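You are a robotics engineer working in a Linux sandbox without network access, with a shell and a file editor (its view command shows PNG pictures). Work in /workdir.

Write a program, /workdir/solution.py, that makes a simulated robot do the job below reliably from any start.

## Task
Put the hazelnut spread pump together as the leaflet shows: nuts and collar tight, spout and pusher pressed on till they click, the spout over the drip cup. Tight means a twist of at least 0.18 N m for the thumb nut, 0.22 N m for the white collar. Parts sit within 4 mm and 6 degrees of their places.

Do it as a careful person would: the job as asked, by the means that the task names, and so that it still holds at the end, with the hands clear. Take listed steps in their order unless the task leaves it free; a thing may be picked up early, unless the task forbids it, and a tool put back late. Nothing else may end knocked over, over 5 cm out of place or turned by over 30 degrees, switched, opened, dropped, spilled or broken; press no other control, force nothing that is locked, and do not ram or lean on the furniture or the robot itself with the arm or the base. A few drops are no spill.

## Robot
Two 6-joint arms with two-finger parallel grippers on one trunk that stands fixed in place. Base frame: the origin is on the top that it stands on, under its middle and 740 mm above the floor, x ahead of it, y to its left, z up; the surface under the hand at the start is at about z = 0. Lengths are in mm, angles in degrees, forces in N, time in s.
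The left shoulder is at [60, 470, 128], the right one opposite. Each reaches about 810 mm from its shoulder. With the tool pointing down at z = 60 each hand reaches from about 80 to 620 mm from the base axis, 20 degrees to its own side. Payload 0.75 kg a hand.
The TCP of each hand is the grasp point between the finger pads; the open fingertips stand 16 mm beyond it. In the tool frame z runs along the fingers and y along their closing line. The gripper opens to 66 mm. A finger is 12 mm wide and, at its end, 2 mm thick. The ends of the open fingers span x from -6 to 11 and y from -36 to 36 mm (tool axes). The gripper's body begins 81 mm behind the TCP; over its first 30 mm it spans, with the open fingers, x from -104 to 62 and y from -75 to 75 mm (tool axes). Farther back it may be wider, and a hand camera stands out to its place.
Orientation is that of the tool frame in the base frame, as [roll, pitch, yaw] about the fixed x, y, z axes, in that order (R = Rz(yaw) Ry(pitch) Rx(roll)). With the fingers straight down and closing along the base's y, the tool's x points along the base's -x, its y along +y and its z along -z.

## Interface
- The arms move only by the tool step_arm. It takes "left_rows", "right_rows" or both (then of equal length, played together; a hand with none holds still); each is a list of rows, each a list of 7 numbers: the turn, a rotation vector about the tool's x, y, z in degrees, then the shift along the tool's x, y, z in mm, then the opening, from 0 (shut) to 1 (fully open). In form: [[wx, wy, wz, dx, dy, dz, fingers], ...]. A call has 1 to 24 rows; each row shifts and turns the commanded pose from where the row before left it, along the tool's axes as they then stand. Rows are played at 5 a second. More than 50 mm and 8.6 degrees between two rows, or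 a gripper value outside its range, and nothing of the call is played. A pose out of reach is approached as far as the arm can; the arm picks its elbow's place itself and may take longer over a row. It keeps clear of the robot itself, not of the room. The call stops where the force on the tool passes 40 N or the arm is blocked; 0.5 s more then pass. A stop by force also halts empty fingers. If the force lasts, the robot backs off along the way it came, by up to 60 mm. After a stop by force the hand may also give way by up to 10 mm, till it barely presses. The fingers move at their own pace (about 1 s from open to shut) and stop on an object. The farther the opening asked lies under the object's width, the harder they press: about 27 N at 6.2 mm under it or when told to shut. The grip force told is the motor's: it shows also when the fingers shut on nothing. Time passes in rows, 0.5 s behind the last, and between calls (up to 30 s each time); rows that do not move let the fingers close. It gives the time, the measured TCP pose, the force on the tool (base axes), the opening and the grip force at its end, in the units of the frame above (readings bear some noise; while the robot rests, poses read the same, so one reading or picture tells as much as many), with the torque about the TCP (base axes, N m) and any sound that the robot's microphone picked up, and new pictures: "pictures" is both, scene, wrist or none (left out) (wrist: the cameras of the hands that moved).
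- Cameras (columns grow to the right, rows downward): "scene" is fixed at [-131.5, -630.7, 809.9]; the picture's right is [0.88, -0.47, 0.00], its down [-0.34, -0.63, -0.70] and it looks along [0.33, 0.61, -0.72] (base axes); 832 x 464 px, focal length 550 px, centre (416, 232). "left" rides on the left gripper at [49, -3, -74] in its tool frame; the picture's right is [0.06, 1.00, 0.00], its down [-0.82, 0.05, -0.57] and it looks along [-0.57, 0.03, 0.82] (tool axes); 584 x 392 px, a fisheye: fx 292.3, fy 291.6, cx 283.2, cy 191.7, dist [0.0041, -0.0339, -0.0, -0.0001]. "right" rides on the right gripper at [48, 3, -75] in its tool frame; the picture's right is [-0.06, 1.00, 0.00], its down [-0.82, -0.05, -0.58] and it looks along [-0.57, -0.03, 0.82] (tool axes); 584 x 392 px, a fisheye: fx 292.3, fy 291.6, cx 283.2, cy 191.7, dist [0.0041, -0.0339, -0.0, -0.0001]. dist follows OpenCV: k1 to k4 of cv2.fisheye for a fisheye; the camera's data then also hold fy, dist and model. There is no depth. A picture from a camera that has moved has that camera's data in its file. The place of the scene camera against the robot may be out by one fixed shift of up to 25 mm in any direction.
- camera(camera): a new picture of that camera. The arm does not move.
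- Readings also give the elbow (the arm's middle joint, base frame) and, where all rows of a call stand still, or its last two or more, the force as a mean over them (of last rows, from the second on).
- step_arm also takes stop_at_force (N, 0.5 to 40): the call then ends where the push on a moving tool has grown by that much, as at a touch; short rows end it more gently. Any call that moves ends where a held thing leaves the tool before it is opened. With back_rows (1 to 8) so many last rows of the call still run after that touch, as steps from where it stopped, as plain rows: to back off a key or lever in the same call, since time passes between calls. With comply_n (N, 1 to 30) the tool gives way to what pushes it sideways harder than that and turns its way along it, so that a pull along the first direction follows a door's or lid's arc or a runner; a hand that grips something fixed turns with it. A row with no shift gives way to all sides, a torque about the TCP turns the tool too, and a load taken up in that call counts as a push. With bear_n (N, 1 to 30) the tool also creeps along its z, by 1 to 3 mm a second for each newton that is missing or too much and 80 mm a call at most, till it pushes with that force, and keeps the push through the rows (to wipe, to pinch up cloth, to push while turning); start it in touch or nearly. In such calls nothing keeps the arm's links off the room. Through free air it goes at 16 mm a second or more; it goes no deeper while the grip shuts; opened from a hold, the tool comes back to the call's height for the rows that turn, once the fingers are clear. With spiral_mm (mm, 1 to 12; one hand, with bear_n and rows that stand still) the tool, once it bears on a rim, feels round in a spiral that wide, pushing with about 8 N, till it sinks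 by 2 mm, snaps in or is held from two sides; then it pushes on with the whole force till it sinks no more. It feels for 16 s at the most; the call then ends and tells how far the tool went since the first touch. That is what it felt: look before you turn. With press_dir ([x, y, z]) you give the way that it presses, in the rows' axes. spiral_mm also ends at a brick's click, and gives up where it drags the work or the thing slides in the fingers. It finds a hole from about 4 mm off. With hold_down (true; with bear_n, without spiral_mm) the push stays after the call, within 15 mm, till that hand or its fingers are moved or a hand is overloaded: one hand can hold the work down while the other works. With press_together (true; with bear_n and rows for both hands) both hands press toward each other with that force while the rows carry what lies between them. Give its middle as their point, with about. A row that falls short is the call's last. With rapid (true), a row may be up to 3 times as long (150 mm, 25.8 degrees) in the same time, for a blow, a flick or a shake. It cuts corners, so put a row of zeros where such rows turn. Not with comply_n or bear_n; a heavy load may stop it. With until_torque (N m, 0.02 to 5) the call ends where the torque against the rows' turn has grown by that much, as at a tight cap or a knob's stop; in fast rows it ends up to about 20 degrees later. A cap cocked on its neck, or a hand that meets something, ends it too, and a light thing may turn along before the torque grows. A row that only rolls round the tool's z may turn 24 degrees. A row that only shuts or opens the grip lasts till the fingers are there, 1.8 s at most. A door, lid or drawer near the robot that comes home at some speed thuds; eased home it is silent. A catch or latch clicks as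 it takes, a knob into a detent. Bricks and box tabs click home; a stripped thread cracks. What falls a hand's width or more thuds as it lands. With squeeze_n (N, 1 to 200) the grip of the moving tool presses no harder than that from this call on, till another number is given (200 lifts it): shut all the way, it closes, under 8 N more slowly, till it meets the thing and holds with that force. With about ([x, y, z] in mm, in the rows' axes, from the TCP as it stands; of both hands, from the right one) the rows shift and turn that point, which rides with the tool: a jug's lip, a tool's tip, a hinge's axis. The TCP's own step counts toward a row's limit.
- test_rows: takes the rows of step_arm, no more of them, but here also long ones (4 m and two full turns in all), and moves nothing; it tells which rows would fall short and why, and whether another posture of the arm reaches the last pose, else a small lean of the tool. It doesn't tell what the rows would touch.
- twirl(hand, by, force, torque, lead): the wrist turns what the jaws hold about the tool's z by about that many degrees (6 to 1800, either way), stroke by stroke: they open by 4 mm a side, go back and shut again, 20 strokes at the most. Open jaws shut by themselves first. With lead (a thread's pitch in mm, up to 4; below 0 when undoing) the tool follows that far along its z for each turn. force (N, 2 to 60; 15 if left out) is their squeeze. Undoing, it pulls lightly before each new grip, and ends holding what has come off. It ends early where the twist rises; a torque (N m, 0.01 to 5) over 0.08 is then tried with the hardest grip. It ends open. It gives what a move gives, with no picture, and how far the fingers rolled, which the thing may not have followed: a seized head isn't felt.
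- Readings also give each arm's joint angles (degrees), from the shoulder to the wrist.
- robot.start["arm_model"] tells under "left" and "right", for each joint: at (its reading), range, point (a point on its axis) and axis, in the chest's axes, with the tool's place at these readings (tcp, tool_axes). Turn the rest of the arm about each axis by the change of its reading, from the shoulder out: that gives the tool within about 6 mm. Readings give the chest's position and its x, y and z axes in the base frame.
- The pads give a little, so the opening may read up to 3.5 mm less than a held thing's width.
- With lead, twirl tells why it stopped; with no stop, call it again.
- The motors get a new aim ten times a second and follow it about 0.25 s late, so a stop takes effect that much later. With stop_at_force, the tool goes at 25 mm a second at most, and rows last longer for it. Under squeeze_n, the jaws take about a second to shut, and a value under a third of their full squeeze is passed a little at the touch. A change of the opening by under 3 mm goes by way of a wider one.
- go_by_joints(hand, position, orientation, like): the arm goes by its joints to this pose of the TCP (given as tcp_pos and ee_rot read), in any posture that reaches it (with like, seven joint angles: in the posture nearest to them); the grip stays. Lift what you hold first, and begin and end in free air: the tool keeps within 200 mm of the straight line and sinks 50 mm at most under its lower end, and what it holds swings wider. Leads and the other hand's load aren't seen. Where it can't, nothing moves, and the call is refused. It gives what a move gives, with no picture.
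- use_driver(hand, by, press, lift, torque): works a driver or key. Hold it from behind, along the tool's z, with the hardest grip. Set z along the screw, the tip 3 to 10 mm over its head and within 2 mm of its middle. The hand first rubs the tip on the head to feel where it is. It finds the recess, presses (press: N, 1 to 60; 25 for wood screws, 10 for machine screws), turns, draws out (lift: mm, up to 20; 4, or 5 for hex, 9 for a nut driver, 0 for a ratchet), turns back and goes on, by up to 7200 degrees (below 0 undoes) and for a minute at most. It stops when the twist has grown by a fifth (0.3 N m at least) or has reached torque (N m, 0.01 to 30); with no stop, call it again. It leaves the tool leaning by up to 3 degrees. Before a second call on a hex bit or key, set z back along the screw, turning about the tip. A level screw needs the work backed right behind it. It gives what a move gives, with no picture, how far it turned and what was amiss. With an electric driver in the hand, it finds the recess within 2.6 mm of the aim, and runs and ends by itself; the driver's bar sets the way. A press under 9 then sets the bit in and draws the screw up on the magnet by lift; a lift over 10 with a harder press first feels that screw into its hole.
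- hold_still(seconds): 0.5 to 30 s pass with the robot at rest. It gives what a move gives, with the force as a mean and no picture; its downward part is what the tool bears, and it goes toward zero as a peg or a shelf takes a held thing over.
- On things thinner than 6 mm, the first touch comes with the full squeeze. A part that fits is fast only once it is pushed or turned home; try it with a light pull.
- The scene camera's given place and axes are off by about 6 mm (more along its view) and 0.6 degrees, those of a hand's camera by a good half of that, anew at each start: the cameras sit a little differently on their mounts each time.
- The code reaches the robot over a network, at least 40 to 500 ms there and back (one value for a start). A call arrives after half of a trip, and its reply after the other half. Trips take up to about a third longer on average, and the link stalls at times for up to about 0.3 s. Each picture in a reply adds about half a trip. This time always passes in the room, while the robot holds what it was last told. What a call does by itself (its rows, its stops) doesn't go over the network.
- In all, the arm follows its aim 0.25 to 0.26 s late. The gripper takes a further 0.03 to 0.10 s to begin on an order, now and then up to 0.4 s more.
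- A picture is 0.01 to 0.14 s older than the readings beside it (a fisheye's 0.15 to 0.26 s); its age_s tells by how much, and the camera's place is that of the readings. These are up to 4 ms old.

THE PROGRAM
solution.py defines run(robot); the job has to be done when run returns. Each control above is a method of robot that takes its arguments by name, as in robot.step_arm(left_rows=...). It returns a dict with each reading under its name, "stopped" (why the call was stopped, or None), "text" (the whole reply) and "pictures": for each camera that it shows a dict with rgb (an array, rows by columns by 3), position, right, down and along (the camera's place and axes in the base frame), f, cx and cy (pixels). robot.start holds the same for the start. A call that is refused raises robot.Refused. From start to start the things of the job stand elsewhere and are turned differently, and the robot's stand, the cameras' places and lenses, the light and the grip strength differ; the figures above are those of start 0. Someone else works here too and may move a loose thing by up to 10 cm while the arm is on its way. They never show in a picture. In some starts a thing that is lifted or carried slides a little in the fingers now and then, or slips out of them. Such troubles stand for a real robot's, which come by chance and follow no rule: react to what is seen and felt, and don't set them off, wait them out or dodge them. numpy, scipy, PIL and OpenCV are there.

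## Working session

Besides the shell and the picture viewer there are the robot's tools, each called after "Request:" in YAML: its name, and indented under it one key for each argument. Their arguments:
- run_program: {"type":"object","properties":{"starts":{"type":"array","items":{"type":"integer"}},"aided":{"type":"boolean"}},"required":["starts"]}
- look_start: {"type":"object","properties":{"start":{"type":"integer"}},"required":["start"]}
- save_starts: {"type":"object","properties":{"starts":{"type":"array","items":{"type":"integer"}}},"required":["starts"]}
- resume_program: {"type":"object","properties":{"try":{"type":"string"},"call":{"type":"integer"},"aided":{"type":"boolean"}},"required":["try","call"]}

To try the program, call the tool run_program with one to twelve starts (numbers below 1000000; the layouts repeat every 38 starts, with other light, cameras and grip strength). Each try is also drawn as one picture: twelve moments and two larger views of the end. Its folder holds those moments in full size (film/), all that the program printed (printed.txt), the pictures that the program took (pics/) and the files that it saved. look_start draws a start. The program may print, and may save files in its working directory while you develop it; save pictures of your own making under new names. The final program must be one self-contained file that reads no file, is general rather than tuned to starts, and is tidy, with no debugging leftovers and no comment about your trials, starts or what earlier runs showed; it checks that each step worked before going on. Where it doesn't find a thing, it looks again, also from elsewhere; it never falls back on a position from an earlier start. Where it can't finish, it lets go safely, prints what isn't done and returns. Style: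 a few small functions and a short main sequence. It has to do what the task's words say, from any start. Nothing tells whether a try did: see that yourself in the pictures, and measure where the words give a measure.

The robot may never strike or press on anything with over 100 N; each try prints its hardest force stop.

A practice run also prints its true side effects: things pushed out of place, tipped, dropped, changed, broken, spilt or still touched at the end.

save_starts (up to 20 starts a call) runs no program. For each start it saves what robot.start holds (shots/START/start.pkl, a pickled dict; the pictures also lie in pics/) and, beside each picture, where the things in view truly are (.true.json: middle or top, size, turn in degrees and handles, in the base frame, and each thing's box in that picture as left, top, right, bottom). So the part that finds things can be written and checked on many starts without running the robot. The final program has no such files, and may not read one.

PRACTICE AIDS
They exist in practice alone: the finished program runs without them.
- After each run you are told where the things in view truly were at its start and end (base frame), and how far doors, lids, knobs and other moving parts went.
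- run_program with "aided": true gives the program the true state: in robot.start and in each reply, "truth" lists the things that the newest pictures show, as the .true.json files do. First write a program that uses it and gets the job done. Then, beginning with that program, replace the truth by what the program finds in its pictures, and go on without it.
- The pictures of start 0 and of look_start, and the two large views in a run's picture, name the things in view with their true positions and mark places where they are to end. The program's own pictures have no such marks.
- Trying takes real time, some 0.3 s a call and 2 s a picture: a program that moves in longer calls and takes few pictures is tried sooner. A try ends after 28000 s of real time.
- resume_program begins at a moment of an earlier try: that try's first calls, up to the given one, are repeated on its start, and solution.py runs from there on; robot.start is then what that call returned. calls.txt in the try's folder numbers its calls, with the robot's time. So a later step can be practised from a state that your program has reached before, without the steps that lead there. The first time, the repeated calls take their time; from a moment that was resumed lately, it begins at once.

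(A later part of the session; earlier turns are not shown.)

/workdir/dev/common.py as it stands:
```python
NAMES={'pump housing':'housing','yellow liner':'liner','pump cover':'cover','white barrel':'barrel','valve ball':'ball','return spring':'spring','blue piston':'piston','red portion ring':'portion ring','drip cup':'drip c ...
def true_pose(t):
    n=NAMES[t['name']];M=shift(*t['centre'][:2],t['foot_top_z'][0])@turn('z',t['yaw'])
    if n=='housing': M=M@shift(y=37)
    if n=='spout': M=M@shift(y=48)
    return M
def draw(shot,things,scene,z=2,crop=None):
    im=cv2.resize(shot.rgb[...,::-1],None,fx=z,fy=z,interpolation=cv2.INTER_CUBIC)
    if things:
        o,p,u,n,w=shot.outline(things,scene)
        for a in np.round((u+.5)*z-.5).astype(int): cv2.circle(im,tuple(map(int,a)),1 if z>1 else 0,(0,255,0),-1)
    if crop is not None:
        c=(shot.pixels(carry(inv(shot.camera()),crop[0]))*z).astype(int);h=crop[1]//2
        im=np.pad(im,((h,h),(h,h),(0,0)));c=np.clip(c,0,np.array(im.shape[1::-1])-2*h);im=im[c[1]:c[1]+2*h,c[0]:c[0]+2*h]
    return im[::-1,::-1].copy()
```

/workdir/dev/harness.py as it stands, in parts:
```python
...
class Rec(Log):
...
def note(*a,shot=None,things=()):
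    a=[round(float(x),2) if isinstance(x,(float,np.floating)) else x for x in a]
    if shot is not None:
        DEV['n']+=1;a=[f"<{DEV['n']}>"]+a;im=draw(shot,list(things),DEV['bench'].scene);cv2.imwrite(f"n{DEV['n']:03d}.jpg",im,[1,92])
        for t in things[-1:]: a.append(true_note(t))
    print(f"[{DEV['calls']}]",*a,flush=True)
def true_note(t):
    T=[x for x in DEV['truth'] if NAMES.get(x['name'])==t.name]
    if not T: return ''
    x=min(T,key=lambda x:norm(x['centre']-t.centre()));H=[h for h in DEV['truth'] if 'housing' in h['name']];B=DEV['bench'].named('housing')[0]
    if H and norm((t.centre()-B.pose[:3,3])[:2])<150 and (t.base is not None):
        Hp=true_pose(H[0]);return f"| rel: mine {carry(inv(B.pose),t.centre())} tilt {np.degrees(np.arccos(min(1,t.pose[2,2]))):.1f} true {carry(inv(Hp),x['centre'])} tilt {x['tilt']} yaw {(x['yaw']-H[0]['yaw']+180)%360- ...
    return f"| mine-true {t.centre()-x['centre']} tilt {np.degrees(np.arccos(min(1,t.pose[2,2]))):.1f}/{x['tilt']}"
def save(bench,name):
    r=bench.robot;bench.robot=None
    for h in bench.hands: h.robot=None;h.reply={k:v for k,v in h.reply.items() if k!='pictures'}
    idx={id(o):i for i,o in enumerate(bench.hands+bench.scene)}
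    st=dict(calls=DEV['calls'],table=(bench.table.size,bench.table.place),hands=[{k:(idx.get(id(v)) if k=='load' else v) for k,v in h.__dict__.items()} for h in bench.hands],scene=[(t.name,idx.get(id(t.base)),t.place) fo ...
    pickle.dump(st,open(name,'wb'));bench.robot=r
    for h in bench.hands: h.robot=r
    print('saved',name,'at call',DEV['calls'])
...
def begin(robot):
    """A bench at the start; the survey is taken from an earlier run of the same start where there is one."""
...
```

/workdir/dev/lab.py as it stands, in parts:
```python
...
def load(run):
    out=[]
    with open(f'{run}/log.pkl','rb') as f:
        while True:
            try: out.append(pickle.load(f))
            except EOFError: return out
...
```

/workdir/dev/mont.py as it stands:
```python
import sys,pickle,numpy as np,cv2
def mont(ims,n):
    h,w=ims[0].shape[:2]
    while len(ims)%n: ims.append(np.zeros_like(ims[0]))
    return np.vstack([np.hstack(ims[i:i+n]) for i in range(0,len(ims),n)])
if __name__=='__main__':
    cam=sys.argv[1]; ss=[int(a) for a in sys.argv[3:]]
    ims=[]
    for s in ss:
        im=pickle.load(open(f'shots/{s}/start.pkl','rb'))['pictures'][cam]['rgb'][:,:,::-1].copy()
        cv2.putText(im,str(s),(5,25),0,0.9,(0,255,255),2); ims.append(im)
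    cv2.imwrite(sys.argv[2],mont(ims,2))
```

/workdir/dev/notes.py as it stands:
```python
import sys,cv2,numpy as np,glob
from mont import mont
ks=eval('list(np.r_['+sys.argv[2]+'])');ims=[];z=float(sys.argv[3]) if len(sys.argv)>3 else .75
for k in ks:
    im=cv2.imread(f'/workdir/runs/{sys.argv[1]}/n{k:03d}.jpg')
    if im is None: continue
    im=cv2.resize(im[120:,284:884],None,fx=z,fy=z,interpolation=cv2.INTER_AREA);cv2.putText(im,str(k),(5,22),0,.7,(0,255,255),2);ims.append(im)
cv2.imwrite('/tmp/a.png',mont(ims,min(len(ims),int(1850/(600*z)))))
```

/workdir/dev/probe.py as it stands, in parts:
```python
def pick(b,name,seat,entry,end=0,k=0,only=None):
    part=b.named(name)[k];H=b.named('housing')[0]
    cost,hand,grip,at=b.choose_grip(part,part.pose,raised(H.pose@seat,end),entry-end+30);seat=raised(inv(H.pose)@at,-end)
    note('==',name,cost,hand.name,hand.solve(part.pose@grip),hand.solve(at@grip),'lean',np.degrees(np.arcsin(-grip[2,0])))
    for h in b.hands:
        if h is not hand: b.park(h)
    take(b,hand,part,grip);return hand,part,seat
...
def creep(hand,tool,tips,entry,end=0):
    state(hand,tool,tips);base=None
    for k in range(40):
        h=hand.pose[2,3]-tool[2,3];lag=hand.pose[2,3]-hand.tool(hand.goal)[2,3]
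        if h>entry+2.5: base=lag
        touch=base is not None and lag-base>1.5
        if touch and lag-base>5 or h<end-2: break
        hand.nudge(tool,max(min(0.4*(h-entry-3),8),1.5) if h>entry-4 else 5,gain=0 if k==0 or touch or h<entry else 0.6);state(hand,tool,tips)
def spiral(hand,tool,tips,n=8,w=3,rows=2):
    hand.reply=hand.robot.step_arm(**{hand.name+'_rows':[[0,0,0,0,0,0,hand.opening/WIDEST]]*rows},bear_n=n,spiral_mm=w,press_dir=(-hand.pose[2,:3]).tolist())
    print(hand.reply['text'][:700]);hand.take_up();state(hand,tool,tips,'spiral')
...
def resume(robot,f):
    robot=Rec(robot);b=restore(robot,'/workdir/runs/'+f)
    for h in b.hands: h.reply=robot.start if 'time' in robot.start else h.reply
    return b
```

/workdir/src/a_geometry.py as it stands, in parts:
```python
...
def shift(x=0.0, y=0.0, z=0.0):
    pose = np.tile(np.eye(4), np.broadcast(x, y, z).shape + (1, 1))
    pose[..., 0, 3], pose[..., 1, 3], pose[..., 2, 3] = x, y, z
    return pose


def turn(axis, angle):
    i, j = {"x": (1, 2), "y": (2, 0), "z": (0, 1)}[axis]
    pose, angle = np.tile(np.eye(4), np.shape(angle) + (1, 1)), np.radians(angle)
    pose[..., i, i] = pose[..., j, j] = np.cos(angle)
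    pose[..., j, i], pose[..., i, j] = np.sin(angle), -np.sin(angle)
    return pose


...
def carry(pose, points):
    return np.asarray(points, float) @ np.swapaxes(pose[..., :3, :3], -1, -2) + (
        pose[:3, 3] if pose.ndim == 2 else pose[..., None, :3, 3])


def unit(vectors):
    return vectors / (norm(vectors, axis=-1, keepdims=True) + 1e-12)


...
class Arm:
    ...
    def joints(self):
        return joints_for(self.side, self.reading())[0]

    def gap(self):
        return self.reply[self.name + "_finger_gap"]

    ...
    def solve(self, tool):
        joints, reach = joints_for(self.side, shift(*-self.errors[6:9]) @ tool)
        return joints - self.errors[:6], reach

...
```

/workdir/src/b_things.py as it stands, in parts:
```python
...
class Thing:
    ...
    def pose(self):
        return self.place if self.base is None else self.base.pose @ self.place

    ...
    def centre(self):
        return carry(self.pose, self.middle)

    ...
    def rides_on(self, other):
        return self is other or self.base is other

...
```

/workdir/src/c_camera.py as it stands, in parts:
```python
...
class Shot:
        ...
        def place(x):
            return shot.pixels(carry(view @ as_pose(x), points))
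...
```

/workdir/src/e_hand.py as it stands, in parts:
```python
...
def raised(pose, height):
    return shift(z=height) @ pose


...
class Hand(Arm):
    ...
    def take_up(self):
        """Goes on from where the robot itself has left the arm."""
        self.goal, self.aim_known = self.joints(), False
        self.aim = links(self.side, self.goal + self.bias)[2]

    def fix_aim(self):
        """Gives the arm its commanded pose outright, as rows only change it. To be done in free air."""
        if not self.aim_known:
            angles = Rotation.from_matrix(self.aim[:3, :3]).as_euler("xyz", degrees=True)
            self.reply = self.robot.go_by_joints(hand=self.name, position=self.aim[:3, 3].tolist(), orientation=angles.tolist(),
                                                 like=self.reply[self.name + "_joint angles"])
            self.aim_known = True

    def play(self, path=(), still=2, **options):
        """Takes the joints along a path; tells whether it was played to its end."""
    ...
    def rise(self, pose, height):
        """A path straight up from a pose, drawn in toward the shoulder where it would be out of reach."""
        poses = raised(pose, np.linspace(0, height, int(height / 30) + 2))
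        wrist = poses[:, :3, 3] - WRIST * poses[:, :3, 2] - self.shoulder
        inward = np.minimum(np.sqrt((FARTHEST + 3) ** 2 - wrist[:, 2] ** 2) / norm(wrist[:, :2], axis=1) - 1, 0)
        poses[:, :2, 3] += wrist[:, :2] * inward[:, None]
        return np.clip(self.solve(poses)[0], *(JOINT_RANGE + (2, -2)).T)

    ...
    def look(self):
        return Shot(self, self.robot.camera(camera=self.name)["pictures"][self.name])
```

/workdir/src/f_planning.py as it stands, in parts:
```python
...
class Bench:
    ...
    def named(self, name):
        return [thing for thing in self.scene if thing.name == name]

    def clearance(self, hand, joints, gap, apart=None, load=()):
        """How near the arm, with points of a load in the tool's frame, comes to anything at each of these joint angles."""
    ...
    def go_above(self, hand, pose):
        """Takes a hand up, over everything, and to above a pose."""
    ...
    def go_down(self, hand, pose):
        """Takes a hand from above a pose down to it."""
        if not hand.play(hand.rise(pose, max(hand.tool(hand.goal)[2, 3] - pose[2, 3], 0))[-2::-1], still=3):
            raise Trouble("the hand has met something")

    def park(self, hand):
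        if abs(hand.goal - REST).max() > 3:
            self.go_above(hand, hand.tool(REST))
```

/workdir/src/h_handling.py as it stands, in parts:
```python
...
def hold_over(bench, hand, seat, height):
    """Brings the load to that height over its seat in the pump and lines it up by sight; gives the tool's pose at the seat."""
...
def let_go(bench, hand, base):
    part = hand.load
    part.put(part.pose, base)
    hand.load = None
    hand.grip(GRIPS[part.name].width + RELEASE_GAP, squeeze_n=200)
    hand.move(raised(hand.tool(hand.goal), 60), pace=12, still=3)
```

Request:
resume_program:
  try: "019_start0"
  call: 136
  aided: true

```text
start 0: the program ran to its end; ended at 210 s after 8 calls; force stops 0; side effects: sp cover is still touched; picture: runs/020_start0/film.png
truly, at the start (base frame, mm): pump housing middle [352.0, 30.0, 64.0], turned -84.0 degrees; yellow liner middle [389.0, 216.0, 47.0], turned 101.0 degrees; pump cover middle [110.0, 141.0, 12.0], turned 17.0 degrees; white barrel middle [154.0, 4.0, 61.0], turned -124.0 degrees; valve ball middle [326.0, -314.0, 35.0], turned -96.0 degrees; return spring middle [254.0, -417.0, 35.0], turned 163.0 degrees; blue piston middle [153.0, -173.0, 46.0], turned 83.0 degrees; red portion ring middle [-21.0, -202.0, 8.0], turned -115.0 degrees; drip cup middle [341.0, 355.0, 9.0], turned 121.0 degrees; thumb nut middle [211.0, 311.0, 8.0], turned -92.0 degrees; thumb nut middle [125.0, 263.0, 8.0], turned -43.0 degrees; white collar middle [159.0, -344.0, 14.0], turned 118.0 degrees; steel spout middle [531.0, -95.0, 18.0], turned 166.0 degrees; brown pusher middle [165.0, -243.0, 11.0], turned -156.0 degrees; draining block middle [336.0, -221.0, 14.0], turned -96.0 degrees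; pump leaflet middle [589.0, 315.0, 133.0], turned -90.0 degrees
truly, at the end (base frame, mm): pump housing middle [352.0, 30.0, 64.0], turned -84.0 degrees; yellow liner middle [389.0, 33.0, 60.0], turned 58.0 degrees; pump cover middle [388.0, 35.0, 121.0], turned 96.0 degrees; white barrel middle [154.0, 4.0, 61.0], turned -124.0 degrees; valve ball middle [326.0, -314.0, 35.0], turned -96.0 degrees; return spring middle [254.0, -417.0, 35.0], turned 163.0 degrees; blue piston middle [153.0, -173.0, 46.0], turned 83.0 degrees; red portion ring middle [-21.0, -202.0, 8.0], turned -115.0 degrees; drip cup middle [288.0, 25.0, 16.0], turned 96.0 degrees; thumb nut middle [211.0, 311.0, 8.0], turned -92.0 degrees; thumb nut middle [125.0, 263.0, 8.0], turned -43.0 degrees; white collar middle [159.0, -344.0, 14.0], turned 118.0 degrees; steel spout middle [531.0, -95.0, 18.0], turned 166.0 degrees; brown pusher middle [165.0, -243.0, 11.0], turned -156.0 degrees; draining block middle [336.0, -221.0, 14.0], turned -96.0 degrees; pump leaflet middle [589.0, 315.0, 133.0], turned -90.0 degrees
[136]  h 18.4 lag 3.5 [ 0.6 -0.2  0.6 -0.2] rot [ 0.1 -0.3 -0. ] F [2.0, -3.9, 2.7] q [-0.01, -0.23, -0.21, -0.07, 0.1, -0.01] 43.5
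[137] load spread [0.2 0.1 0.1 0.1 0.1 0.1]
[137] <1> load 0.47 [-0.  -0.1  0.1  0.4  0.7  2.6] | rel: mine [ -0.2  -0.1 140. ] tilt 0.3 true [ -0.2  -0.8 141. ] tilt 0 yaw 179.0 z [128.0, 154.0]
[137] (array([ 58.1,  -8.2, 120. ,  -2.6,  31.8,  -0.6]), np.float64(353.72464610179264))
[137] go_above right 1 54.0
[141] <2> side | rel: mine [ -0.2  -0.1 140. ] tilt 0.3 true [ -1.2  -0.7 139. ] tilt 0 yaw 179.0 z [127.0, 152.0]
time: 209.7
left_tcp_pos: [393.7, 38.1, 132.0]
left_ee_rot: [177.6, 17.3, 152.0]
left_ft_force: [-6.9, 9.9, -5.3]
left_mean force: [-0.35, 0.44, 10.36]
left_ft_torque: [-0.25, -0.13, -0.1]
left_finger_gap: 43.5
left_gripper_force: 26.9
left_joint angles: [56.0, 29.2, 0.0, 68.1, -10.9, 68.8, 31.0]
left_elbow: [170.7, 305.7, 363.8]
right_tcp_pos: [279.8, -122.3, 158.9]
right_ee_rot: [-176.3, 35.5, -118.4]
right_ft_force: [-0.9, -0.8, -0.4]
right_mean force: [-0.08, -1.23, 2.66]
right_ft_torque: [0.03, -0.06, 0.02]
right_finger_gap: 66.0
right_gripper_force: 0.0
right_joint angles: [58.7, -8.0, 0.0, 120.0, -3.8, 32.5, 0.8]
right_elbow: [68.6, -455.9, 434.2]
left joints allow a turn about the to
[142] spiral h -4.2 lag 0.0 [ 2.2 -0.9  1.6 -0.8] rot [ 0.6 -2.9  0.1] F [-6.9, 9.9, -5.3] q [0.0, 0.0, 0.0, 0.0, 0.0, 0.0] 43.5
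[143] <3> side | rel: mine [  0.2   0.6 117.4] tilt 2.9 true [ -1.2  -0.7 121. ] tilt 1 yaw -180.0 z [108.0, 133.0]
[144] load spread [0.1 0.1 0.1 0.1 0.1 0.1]
[144] <4> load 0.44 [ 2.6 -2.   0.6  1.2  1.7  2.5] | rel: mine [ -0.7  -0.7 119.8] tilt 0.3 true [ -1.2  -0.7 121. ] tilt 1 yaw -180.0 z [108.0, 133.0]
saved spiral.pkl at call 144
```

```bash
cd /workdir/dev; OMP_NUM_THREADS=1 python3 -c "
import cv2,numpy as np,pickle
from lab import load
a=[cv2.imread(f'/workdir/runs/020_start0/n00{k}.jpg') for k in (1,2,3,4)]
cv2.imwrite('/tmp/a.png',cv2.resize(np.vstack([np.hstack(a[:2]),np.hstack(a[2:])]),None,fx=.75,fy=.75,interpolation=cv2.INTER_AREA))
L=load('/workdir/runs/020_start0')
for n,kw,r in L:
    if 'spiral_mm' in kw: print(r['text'][700:2000]);print([k for k in r])
"
```

```text
ol's z of: [200.0, -140.0]
the left tool went since the first touch: [0.4, 0.1, -0.6]
chest position: [-0.1, 0.1, 128.1]
chest axes: [[1.0, 0.0, 0.0], [0.0, 1.0, 0.0], [0.0, 0.0, 1.0]]
stopped in row 2 (left hand): it sank and bears again, or is held from two sides; the commanded pose is now the measured one
['stopped', 'text', 'time', 'left_tcp_pos', 'left_ee_rot', 'left_ft_force', 'left_mean force', 'left_ft_torque', 'left_finger_gap', 'left_gripper_force', 'left_joint angles', 'left_elbow', 'right_tcp_pos', 'right_ee_rot', 'right_ft_force', 'right_mean force', 'right_ft_torque', 'right_finger_gap', 'right_gripper_force', 'right_joint angles', 'right_elbow', "left joints allow a turn about the tool's z of", 'the left tool went since the first touch', 'chest position', 'chest axes', 'stopped in row 2 (left hand)', 'truth', 'pictures']
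```

View /tmp/a.png

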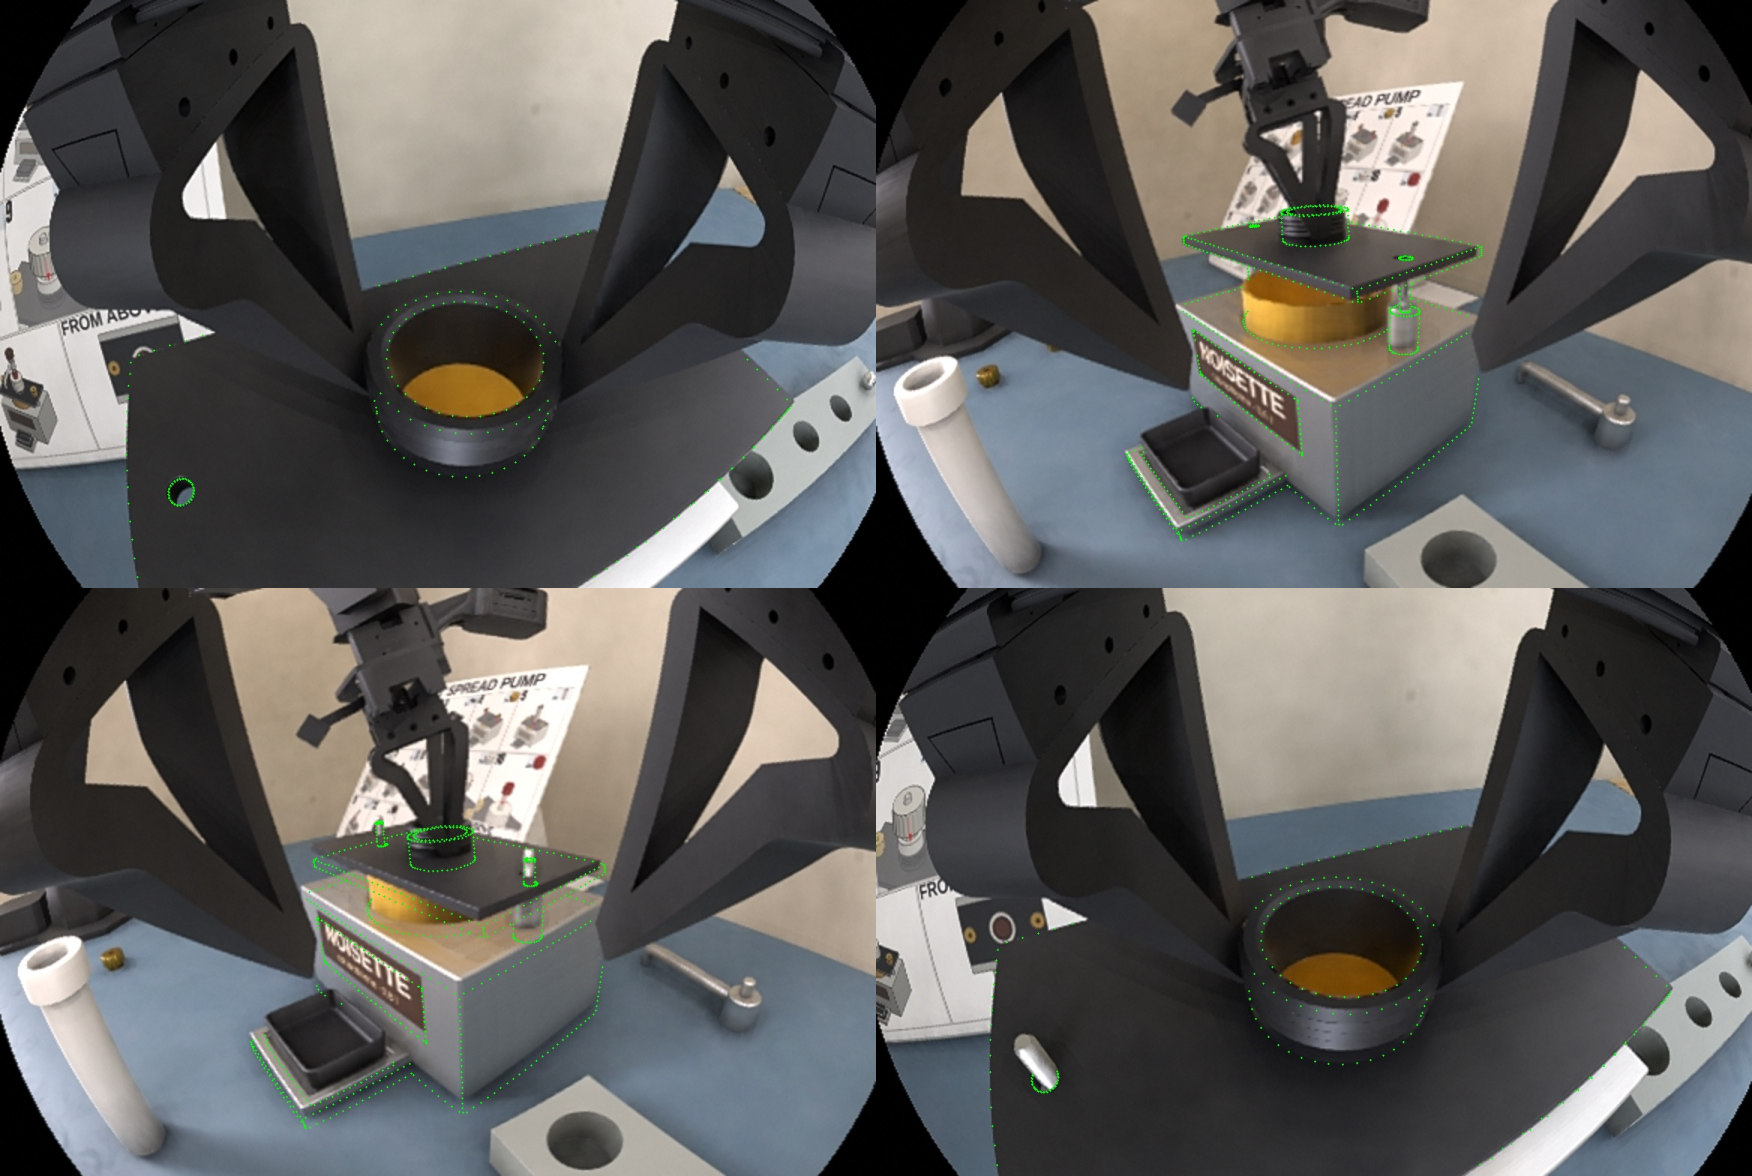

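```bash
cd /workdir; python3 - <<'EOF'
import re
p='src/a_geometry.py';s=open(p).read()
open(p,'w').write(s)
EOF
cat >> dev/probe.py <<'EOF'
def reply_for_all(b,r):
    for h in b.hands: h.reply=r
def txt(r): return ' | '.join(l for l in r['text'].split('\n') if not l.startswith(('left_','right_','chest','time')) and 'allow a turn' not in l)
def tru(name):
    return [(t['centre'],t['yaw'],t['tilt'],t['foot_top_z']) for t in DEV['truth'] if NAMES.get(t['name'])==name]
def twirl(hand,by,**kw):
    r=hand.robot.twirl(hand=hand.name,by=by,**kw);hand.reply=r;hand.take_up();note('twirl',by,kw,txt(r),hand.pose[:3,3],hand.joints(),'T',r[hand.name+'_ft_torque'],hand.gap(),r['time']);return r
def side(b,R,dist=190,z=120):
    H=b.named('housing')[0];c=H.pose[:3,3]+(0,0,z);d=unit((c-R.shoulder)*(1,1,0));az=np.degrees(np.arctan2(d[1],d[0]))
    view=shift(*(c-d*dist+(0,0,40)))@turn('z',az)@turn('y',180-35);b.go_above(R,view);b.go_down(R,view)
def peek(b,R,tag,things):
    R.reply=R.robot.hold_still(seconds=.5);note(tag,shot=R.look(),things=things)
def pump(b): H=b.named('housing')[0];return [t for t in b.scene if t.rides_on(H)]
EOF
cat > solution.py <<'EOF'
exec(open('/workdir/dev/harness.py').read())
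exec(open('/workdir/dev/probe.py').read())
def run(robot):
    b=resume(robot,'020_start0/spiral.pkl');hand,R=b.hands;part=hand.load;H=b.named('housing')[0];R.take_up()
    let_go(b,hand,H);part.place=shift(0,0,107);note('left',shot=hand.look(),things=[part]);peek(b,R,'side',pump(b))
    R.fix_aim()
    GRIPS['thumb nut']=Grip(12.5,27)
    global LEANS
    LEANS=np.array([0])
    k=int(np.argmin([norm((H.pose@shift(x))[:3,3]-hand.shoulder) for x in (72,-72)]))
    _park=b.park;b.park=lambda h:None
    hand,part,seat=pick(b,'thumb nut',shift((72,-72)[k],0,113),14)
    tool=hold_over(b,hand,seat,24);tips=part.place[None,:3,3]
    peek(b,R,'side',pump(b)+[part])
    creep(hand,tool,tips,14);peek(b,R,'side',pump(b)+[part])
    save(b,'nut_touch.pkl')
    spiral(hand,tool,tips,8,2);peek(b,R,'side',pump(b)+[part]);note('own',shot=hand.look(),things=[part])
    save(b,'nut_on.pkl')
    for i in range(2):
        twirl(hand,360,lead=1.0,torque=.25);peek(b,R,'side',[part]);note(tru('thumb nut'))
    save(b,'nut_tw.pkl')
EOF
```

```text
(no output)
```

Request:
resume_program:
  try: "020_start0"
  call: 144
  aided: true

```text
start 0: the program ran to its end; ended at 372 s after 72 calls; force stops 0; side effects: sp nut0 is still touched; picture: runs/021_start0/film.png
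truly, at the start (base frame, mm): pump housing middle [352.0, 30.0, 64.0], turned -84.0 degrees; yellow liner middle [389.0, 216.0, 47.0], turned 101.0 degrees; pump cover middle [110.0, 141.0, 12.0], turned 17.0 degrees; white barrel middle [154.0, 4.0, 61.0], turned -124.0 degrees; valve ball middle [326.0, -314.0, 35.0], turned -96.0 degrees; return spring middle [254.0, -417.0, 35.0], turned 163.0 degrees; blue piston middle [153.0, -173.0, 46.0], turned 83.0 degrees; red portion ring middle [-21.0, -202.0, 8.0], turned -115.0 degrees; drip cup middle [341.0, 355.0, 9.0], turned 121.0 degrees; thumb nut middle [211.0, 311.0, 8.0], turned -92.0 degrees; thumb nut middle [125.0, 263.0, 8.0], turned -43.0 degrees; white collar middle [159.0, -344.0, 14.0], turned 118.0 degrees; steel spout middle [531.0, -95.0, 18.0], turned 166.0 degrees; brown pusher middle [165.0, -243.0, 11.0], turned -156.0 degrees; draining block middle [336.0, -221.0, 14.0], turned -96.0 degrees; pump leaflet middle [589.0, 315.0, 133.0], turned -90.0 degrees
truly, at the end (base frame, mm): pump housing middle [352.0, 30.0, 64.0], turned -84.0 degrees; yellow liner middle [389.0, 33.0, 60.0], turned 58.0 degrees; pump cover middle [389.0, 35.0, 119.0], turned 95.0 degrees; white barrel middle [154.0, 4.0, 61.0], turned -124.0 degrees; return spring middle [254.0, -417.0, 35.0], turned 163.0 degrees; blue piston middle [153.0, -173.0, 46.0], turned 83.0 degrees; red portion ring middle [-21.0, -202.0, 8.0], turned -115.0 degrees; drip cup middle [288.0, 25.0, 16.0], turned 96.0 degrees; thumb nut middle [382.0, 106.0, 126.0], turned 70.0 degrees; thumb nut middle [125.0, 263.0, 8.0], turned -43.0 degrees; white collar middle [159.0, -344.0, 14.0], turned 118.0 degrees; steel spout middle [531.0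, -95.0, 18.0], turned 166.0 degrees; brown pusher middle [165.0, -243.0, 11.0], turned -156.0 degrees; draining block middle [336.0, -221.0, 14.0], turned -96.0 degrees; pump leaflet middle [589.0, 315.0, 133.0], turned -90.0 degrees
2]  h 5.1 lag 9.0 [ 0.8 -0.9] rot [ 0.  -0.2 -0. ] F [2.6, -3.0, 3.7] q [-0.0, 0.02, -1.76, 0.01, 1.52, 0.13] 26.6
[203]  h 2.6 lag 11.5 [ 0.2 -0.9] rot [ 0.  -0.1 -0.1] F [3.0, -1.9, 12.3] q [0.05, -0.03, -2.14, 0.02, 2.05, 0.23] 26.7
[204]  h 1.6 lag 15.4 [ 0.9 -1.2] rot [ 0.  -0.6  0.1] F [6.1, -5.4, 18.3] q [0.04, -0.43, -2.25, -0.05, 2.06, 0.04] 26.7
[206] <11> side | rel: mine [-70.8   0.8 122.6] tilt 0.4 true [-72.4   0.8 127. ] tilt 0 yaw 2.0 z [119.0, 135.0]
saved nut_touch.pkl at call 206
time: 292.3
left_tcp_pos: [389.0, 107.2, 131.3]
left_ee_rot: [-179.5, -6.7, 136.9]
left_ft_force: [5.6, -5.2, 5.0]
left_mean force: [0.18, 0.76, 12.2]
left_ft_torque: [0.13, 0.2, -0.09]
left_finger_gap: 26.2
left_gripper_force: 27.2
left_joint angles: [47.4, 33.1, 0.0, 60.2, 1.0, 93.4, 4.3]
left_elbow: [204.5, 313.7, 346.1]
right_tcp_pos: [279.1, -123.5, 152.6]
right_ee_rot: [-176.3, 34.5, -118.4]
right_ft_force: [-0.7, -1.5, -0.5]
right_mean force: [-0.33, -0.53, 0.25]
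right_ft_torque: [0.11, -0.04, -0.01]
right_finger_gap: 66.0
right_gripper_force: 0.1
right_joint angles: [58.7, -7.5, 0.0, 120.2, -3.8, 32.7, 0.8]
right_elbow: [68.7, -454.8, 432.8]
left joints allow a turn about the tool's 
[207] spiral h -6.0 lag 0.0 [ 2.  -2.8] rot [ 0.2 -1.7  0.3] F [5.6, -5.2, 5.0] q [0.0, 0.0, 0.0, 0.0, 0.0, 0.0] 26.2
[209] <12> side | rel: mine [-69.3   1.7 115. ] tilt 1.4 true [-72.4   0.8 127. ] tilt 0 yaw 2.0 z [119.0, 135.0]
[210] <13> own | rel: mine [-69.3   1.7 115. ] tilt 1.4 true [-72.4   0.8 127. ] tilt 0 yaw 2.0 z [119.0, 135.0]
saved nut_on.pkl at call 210
[211] twirl 360 {'lead': 1.0, 'torque': 0.25} fingers rolled: 179.0 | strokes: 5 | stopped: the arm has no room for the strokes [384.9 101.9 143.6] [  47.5   31.4   60.5    1.    94.5 -155.3] T [-0.08, -0.16, 0.07] 27.0 333.9
[213] <14> side | rel: mine [-74.5  -4.5 128.8] tilt 11.6 true [-72.4   0.8 127. ] tilt 0 yaw -161.0 z [119.0, 135.0]
[213] [([382.0, 106.0, 127.0], 115.0, 0, [119.0, 135.0]), ([125.0, 263.0, 8.0], -43.0, 0, [0.0, 16.0])]
[214] twirl 360 {'lead': 1.0, 'torque': 0.25} fingers rolled: 46.0 | strokes: 3 | stopped: the arm has no room for the strokes [384.8 102.2 142.8] [  47.6   31.3   60.7    0.5   94.3 -175.2] T [-0.03, 0.18, 0.05] 26.7 370.7
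[216] <15> side | rel: mine [-75.4  -4.1 127.9] tilt 11.4 true [-72.4   0.8 126. ] tilt 0 yaw 154.0 z [118.0, 134.0]
[216] [([382.0, 106.0, 126.0], 70.0, 0, [118.0, 134.0]), ([125.0, 263.0, 8.0], -43.0, 0, [0.0, 16.0])]
saved nut_tw.pkl at call 216
```

```bash
cd /workdir/dev; cut -c1-250 ../runs/021_start0/printed.txt | head -62; OMP_NUM_THREADS=1 python3 notes.py 021_start0 5,6,9,10,11,13,14,15 0.75
```

```text
[147] <1> left | rel: mine [  0.   0. 119.] tilt 0.0 true [ -0.    1.2 119. ] tilt 0 yaw -180.0 z [107.0, 131.0]
[149] <2> side | rel: mine [   1.6 -102.8   16. ] tilt 0.3 true [  -1.7 -101.2   16. ] tilt 0 yaw -180.0 z [7.0, 25.0]
[150] == thumb nut 1.03 left (array([ 46.4,  -8.2, 143.4,  -2. ,  47. ,  -0.8]), np.float64(245.50227579344673)) (array([48.6, 28.5, 67.1, -2.1, 86.5,  6.3]), np.float64(535.2072200935453)) lean 0.0
[150] go_above left 1 44.21
[154] <3> look None 0.68 [ 0.2 -0.4 -0. ] | mine-true [ 3.9 -3.8 -0. ] tilt 0.0/0
[156] <4> look 45 0.56 [-0.1  0.7 -0. ] | mine-true [ 3.8 -3.1 -0. ] tilt 0.0/0
[159] settled 3 [ 0.4 -0.2  0.3]
[162] settled 3 [0.2 0.5 0.6]
[163] <5> look 0 0.45 [ 0.2  0.2 -0. ] | mine-true [ 4.  -2.9 -0. ] tilt 0.0/0
[165] gap 26.6 [ 0.2  0.1 -0.2]
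[167] load spread [1.1 0.9 3.8 0.3 0.2 0.6]
[167] <6> load 0.46 [-0.6 -6.8 -0.2 -2.7 -0.   4.3] | mine-true [ 5.8 -4.5 -5.1] tilt 5.3/1
[167] go_above left 1 36.89
[170] load spread [1.  0.9 3.9 0.3 0.2 0.6]
[170] pump spread [0.1 0.1 0.1 0.1 0.1 0.4]
[170] <7> over None [0.5 0.7] load [ 1.3 -0.3  0.4  0.   0.5  1.1] pump [ 0.1  0.4  0.2  0.5 -1.3 -0.1] | rel: mine [-80.1  -3.1 179.1] tilt 2.2 true [-80.8  -2.4 183. ] tilt 8 yaw -3.0 z [172.0, 193.0]
[172] load spread [1.1 0.9 3.9 0.3 0.2 0.6]
[172] pump spread [0.1 0.1 0.1 0.1 0.1 0.3]
[172] <8> over 25 [0.5 0.7] load [-0.  -0.  -0.1 -0.1 -0.2 -0.3] pump [ 0.   0.1 -0.  -0.1  0.2 -0.5] | rel: mine [-73.6  -3.7 175.6] tilt 1.0 true [-74.9  -3.  179. ] tilt 7 yaw -3.0 z [169.0, 190.0]
[178] settled 6 [ 0.3 -0.2 -0.6]
[179] load spread [1.2 0.9 3.9 0.3 0.2 0.6]
[179] pump spread [0.1 0.1 0.1 0.1 0.1 0.3]
[179] <9> over 0 [0.5 0.6] load [ 0.2 -0.1  0.1  0.   0.   0. ] pump [ 0.   0.1  0.   0.3 -0.2 -0.2] | rel: mine [-72.   -0.2 144.7] tilt 0.4 true [-72.4   0.8 148. ] tilt 7 yaw -4.0 z [138.0, 158.0]
[181] <10> side | rel: mine [-72.   -0.2 144.7] tilt 0.4 true [-73.4   0.9 149. ] tilt 7 yaw -4.0 z [138.0, 159.0]
[181]  h 23.7 lag -10.6 [ 0. -0.] rot [-0.2 -0.   0.4] F [8.7, -9.5, 1.5] q [-0.02, -0.13, 2.24, -0.02, -2.13, -0.57] 26.6
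[182]  h 22.0 lag -9.6 [-0.  0.] rot [-0.2 -0.2  0.4] F [13.2, -14.4, 4.0] q [0.11, -0.36, 2.43, -0.26, -2.26, -0.41] 26.6
[183]  h 21.7 lag -7.9 [0.2 0.1] rot [-0.2 -0.3  0.2] F [11.2, -13.9, 3.0] q [0.07, -0.4, 2.17, -0.24, -2.06, -0.22] 26.6
[184]  h 21.6 lag -6.1 [ 0.1 -0.2] rot [ 0.  -0.3  0.1] F [2.1, -4.3, -1.5] q [0.01, -0.37, 1.77, -0.03, -1.71, -0.13] 26.6
[185]  h 21.6 lag -4.2 [-0.  -0.1] rot [ 0.  -0.3  0.1] F [8.8, -11.1, 3.0] q [0.02, -0.37, 1.43, -0.03, -1.37, -0.11] 26.6
[186]  h 19.4 lag -4.6 [-0.  -0.1] rot [ 0.  -0.3  0. ] F [9.6, -11.3, 3.6] q [0.02, -0.37, 1.49, -0.02, -1.43, -0.09] 26.6
[187]  h 19.6 lag -2.9 [-0.4  0. ] rot [ 0.3 -0.2  0. ] F [0.8, -1.8, -2.5] q [-0.09, -0.37, 1.18, 0.27, -1.04, -0.13] 26.6
[188]  h 19.7 lag -1.3 [-0.4  0.1] rot [ 0.3 -0.2  0. ] F [1.9, -2.0, -0.6] q [-0.1, -0.38, 0.88, 0.28, -0.74, -0.13] 26.6
[189]  h 19.6 lag 0.1 [0.5 1.4] rot [-0.1 -0.2 -0.1] F [-1.4, 1.3, -2.1] q [-0.1, -0.41, 0.66, -0.11, -0.46, -0.08] 26.6
[190]  h 19.6 lag 1.6 [0.5 1.3] rot [-0.1 -0.2 -0.1] F [-1.3, 0.8, -0.8] q [-0.09, -0.37, 0.32, -0.11, -0.15, -0.05] 26.6
[191]  h 19.7 lag 3.2 [0.3 1.1] rot [-0.1 -0.2 -0.1] F [-2.9, 2.8, -1.9] q [-0.06, -0.36, -0.01, -0.1, 0.16, -0.01] 26.6
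[192]  h 21.3 lag 6.3 [0.6 0.4] rot [ 0.  -0.3  0.1] F [-11.4, 12.0, -5.4] q [-0.07, -0.26, -0.78, -0.02, 0.73, -0.08] 26.6
[193]  h 21.1 lag 7.8 [0.8 0.1] rot [ 0.  -0.4  0.1] F [0.0, 1.0, 1.0] q [-0.06, -0.25, -1.09, -0.03, 0.93, -0.05] 26.6
[194]  h 19.3 lag 7.7 [ 0.1 -0.5] rot [ 0.1 -0.2  0. ] F [-6.5, 7.2, -1.8] q [-0.01, -0.08, -1.35, 0.1, 1.2, 0.03] 26.6
[195]  h 18.7 lag 8.6 [ 0.7 -0.8] rot [ 0.1 -0.2  0. ] F [-1.0, 3.9, 0.6] q [-0.04, 0.09, -1.81, 0.1, 1.49, 0.02] 26.6
[196]  h 18.3 lag 9.7 [ 0.4 -0.6] rot [ 0.1 -0.1  0. ] F [2.3, -3.1, 3.5] q [-0.03, 0.08, -2.0, 0.11, 1.79, 0.04] 26.6
[197]  h 16.0 lag 8.9 [ 0.3 -0.2] rot [ 0.1 -0.   0. ] F [3.0, -2.6, 3.6] q [-0.05, 0.08, -1.82, 0.11, 1.72, 0.03] 26.6
[198]  h 13.0 lag 7.3 [ 0.2 -0.2] rot [ 0. -0.  0.] F [3.1, -3.0, 3.7] q [-0.0, 0.05, -1.49, 0.02, 1.42, 0.07] 26.6
[199]  h 11.2 lag 7.0 [ 0.2 -0.4] rot [ 0. -0. -0.] F [3.3, -3.9, 3.2] q [0.01, 0.08, -1.48, 0.02, 1.38, 0.09] 26.6
[200]  h 10.8 lag 8.2 [ 0.4 -0.8] rot [ 0.  -0.1 -0. ] F [0.8, -0.8, 2.9] q [0.03, 0.09, -1.72, 0.02, 1.51, 0.12] 26.6
[201]  h 8.2 lag 7.0 [ 0.5 -0.6] rot [ 0. -0. -0.] F [3.8, -3.8, 4.0] q [0.0, 0.15, -1.6, 0.02, 1.44, 0.1] 26.6
[202]  h 5.1 lag 9.0 [ 0.8 -0.9] rot [ 0.  -0.2 -0. ] F [2.6, -3.0, 3.7] q [-0.0, 0.02, -1.76, 0.01, 1.52, 0.13] 26.6
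[203]  h 2.6 lag 11.5 [ 0.2 -0.9] rot [ 0.  -0.1 -0.1] F [3.0, -1.9, 12.3] q [0.05, -0.03, -2.14, 0.02, 2.05, 0.23] 26.7
[204]  h 1.6 lag 15.4 [ 0.9 -1.2] rot [ 0.  -0.6  0.1] F [6.1, -5.4, 18.3] q [0.04, -0.43, -2.25, -0.05, 2.06, 0.04] 26.7
[206] <11> side | rel: mine [-70.8   0.8 122.6] tilt 0.4 true [-72.4   0.8 127. ] tilt 0 yaw 2.0 z [119.0, 135.0]
saved nut_touch.pkl at call 206
time: 292.3
left_tcp_pos: [389.0, 107.2, 131.3]
left_ee_rot: [-179.5, -6.7, 136.9]
left_ft_force: [5.6, -5.2, 5.0]
left_mean force: [0.18, 0.76, 12.2]
left_ft_torque: [0.13, 0.2, -0.09]
left_finger_gap: 26.2
left_gripper_force: 27.2
left_joint angles: [47.4, 33.1, 0.0, 60.2, 1.0, 93.4, 4.3]
left_elbow: [204.5, 313.7, 346.1]
right_tcp_pos: [279.1, -123.5, 152.6]
right_ee_rot: [-176.3, 34.5, -118.4]
```

View /tmp/a.png

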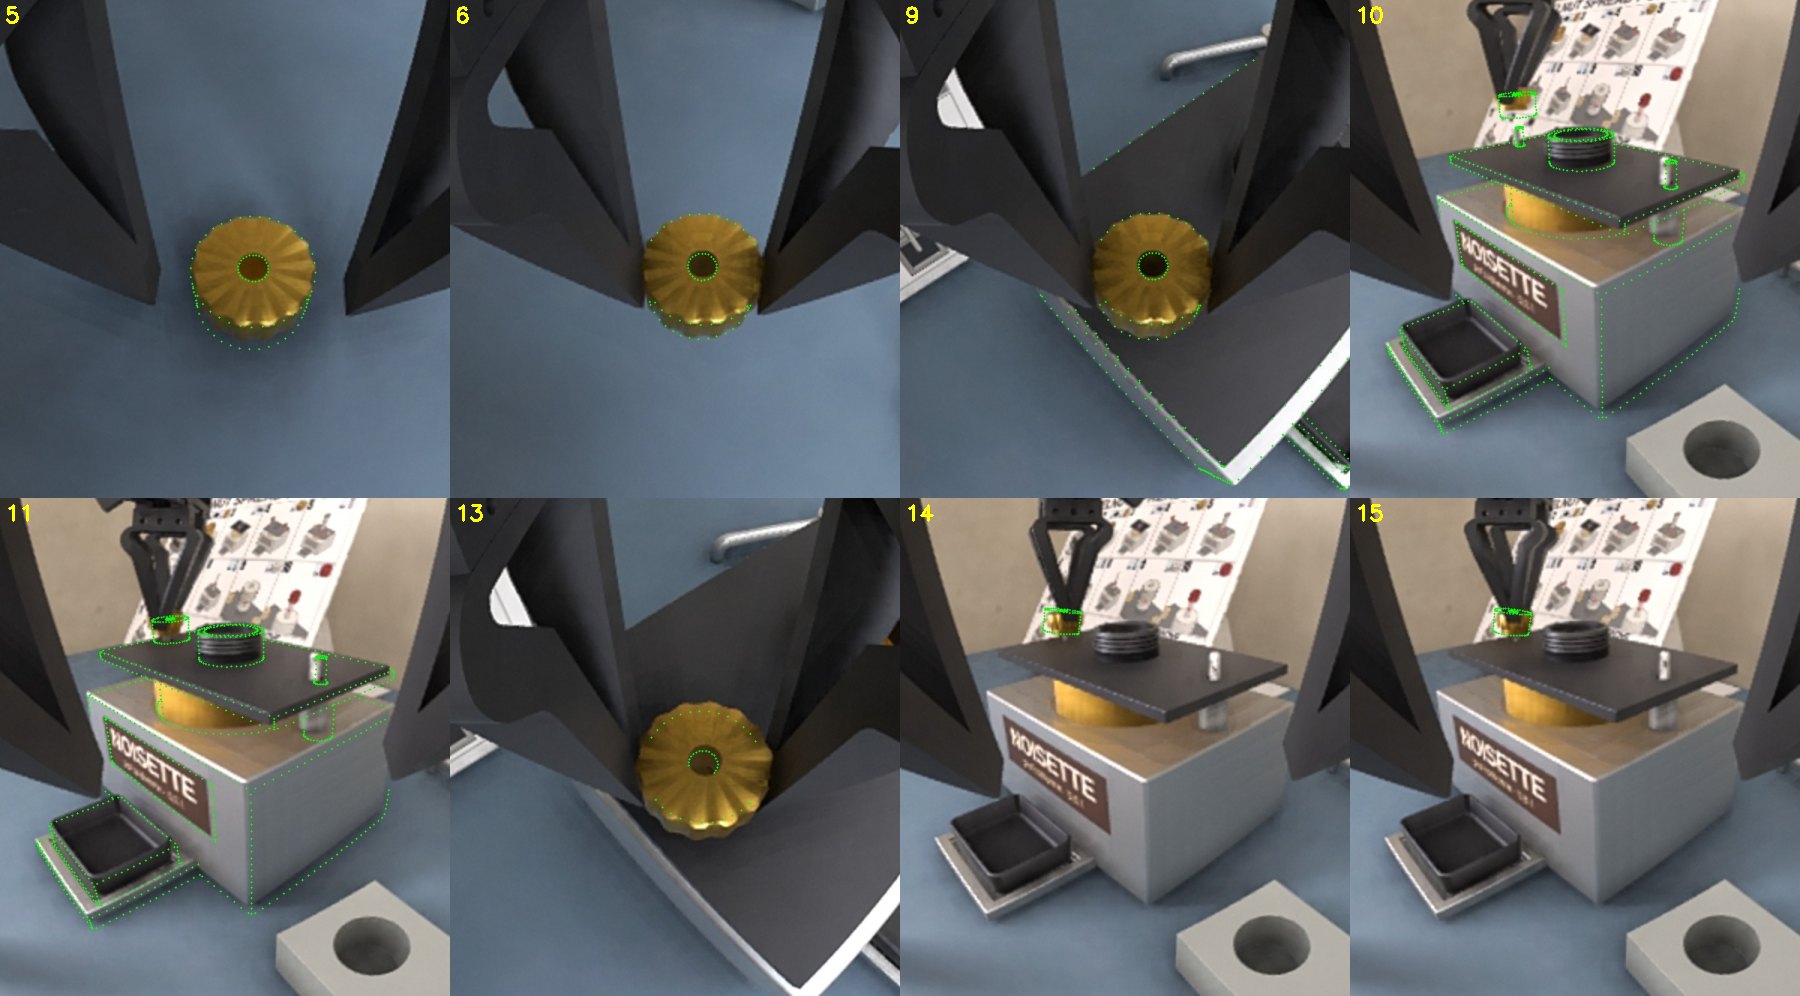

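```bash
cd /workdir; cat > solution.py <<'EOF'
exec(open('/workdir/dev/harness.py').read())
exec(open('/workdir/dev/probe.py').read())
def run(robot):
    robot=Rec(robot);b=begin(robot);out=[]
    for name,k in (('drip cup',0),('thumb nut',0),('thumb nut',1),('cover',0),('barrel',0),('piston',0),('pusher',0),('collar',0),('portion ring',0),('spring',0),('ball',0),('spout',0)):
        part=b.named(name)[k];c=part.centre();hand=min(b.hands,key=lambda h:norm(h.shoulder[:2]-c[:2]))
        for h in b.hands:
            if h is not hand: b.park(h)
        d=c-hand.shoulder;az0=np.degrees(np.arctan2(d[1],d[0]));top=carry(part.pose,part.hull)[:,2].max()
        got=0
        for elev,offs in ((75,(0,)),(50,(0,40,-40,80,-80)),(50,(70,-70,110,-110)),(28,(0,30,-30,60,-60,90,-90,120,-120)),(14,(0,30,-30,60,-60,90,-90,120,-120))):
            best=None
            for o in offs:
              for dist in (135,160,190):
                for inpic in (15,25,40,52):
                    lean=90-elev-inpic
                    ray=turn('z',az0+o)[:3,:3]@np.array([np.cos(np.radians(elev)),0,-np.sin(np.radians(elev))])
                    R=turn('z',az0+o)@turn('y',180-lean);P=shift(*(c-ray*(dist+part.radius*.5)))@R@shift(-49,0,74)
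                    q,r=hand.solve(P)
                    if r>FARTHEST or (q<WORK_RANGE[:,0]).any() or (q>WORK_RANGE[:,1]).any(): continue
                    room=min(b.clearance(hand,hand.rise(P,150),66).min(),b.clearance(hand,hand.rise(raised(P,-15),1),66).min())
                    if room>8:
                        cost=dist+abs(inpic-25)+abs(o)/10
                        if best is None or cost<best[0]: best=(cost,P)
            if best is None: note(name,elev,'no view');continue
            if got==0 or True: b.go_above(hand,best[1])
            b.go_down(hand,best[1]);hand.play(still=3);s=hand.look();got+=1
            out.append((name,k,elev,DEV['calls']));note(name,k,elev,shot=s,things=[part])
    pickle.dump(out,open('views.pkl','wb'));save(b,'views_state.pkl')
EOF
```

```text
(no output)
```

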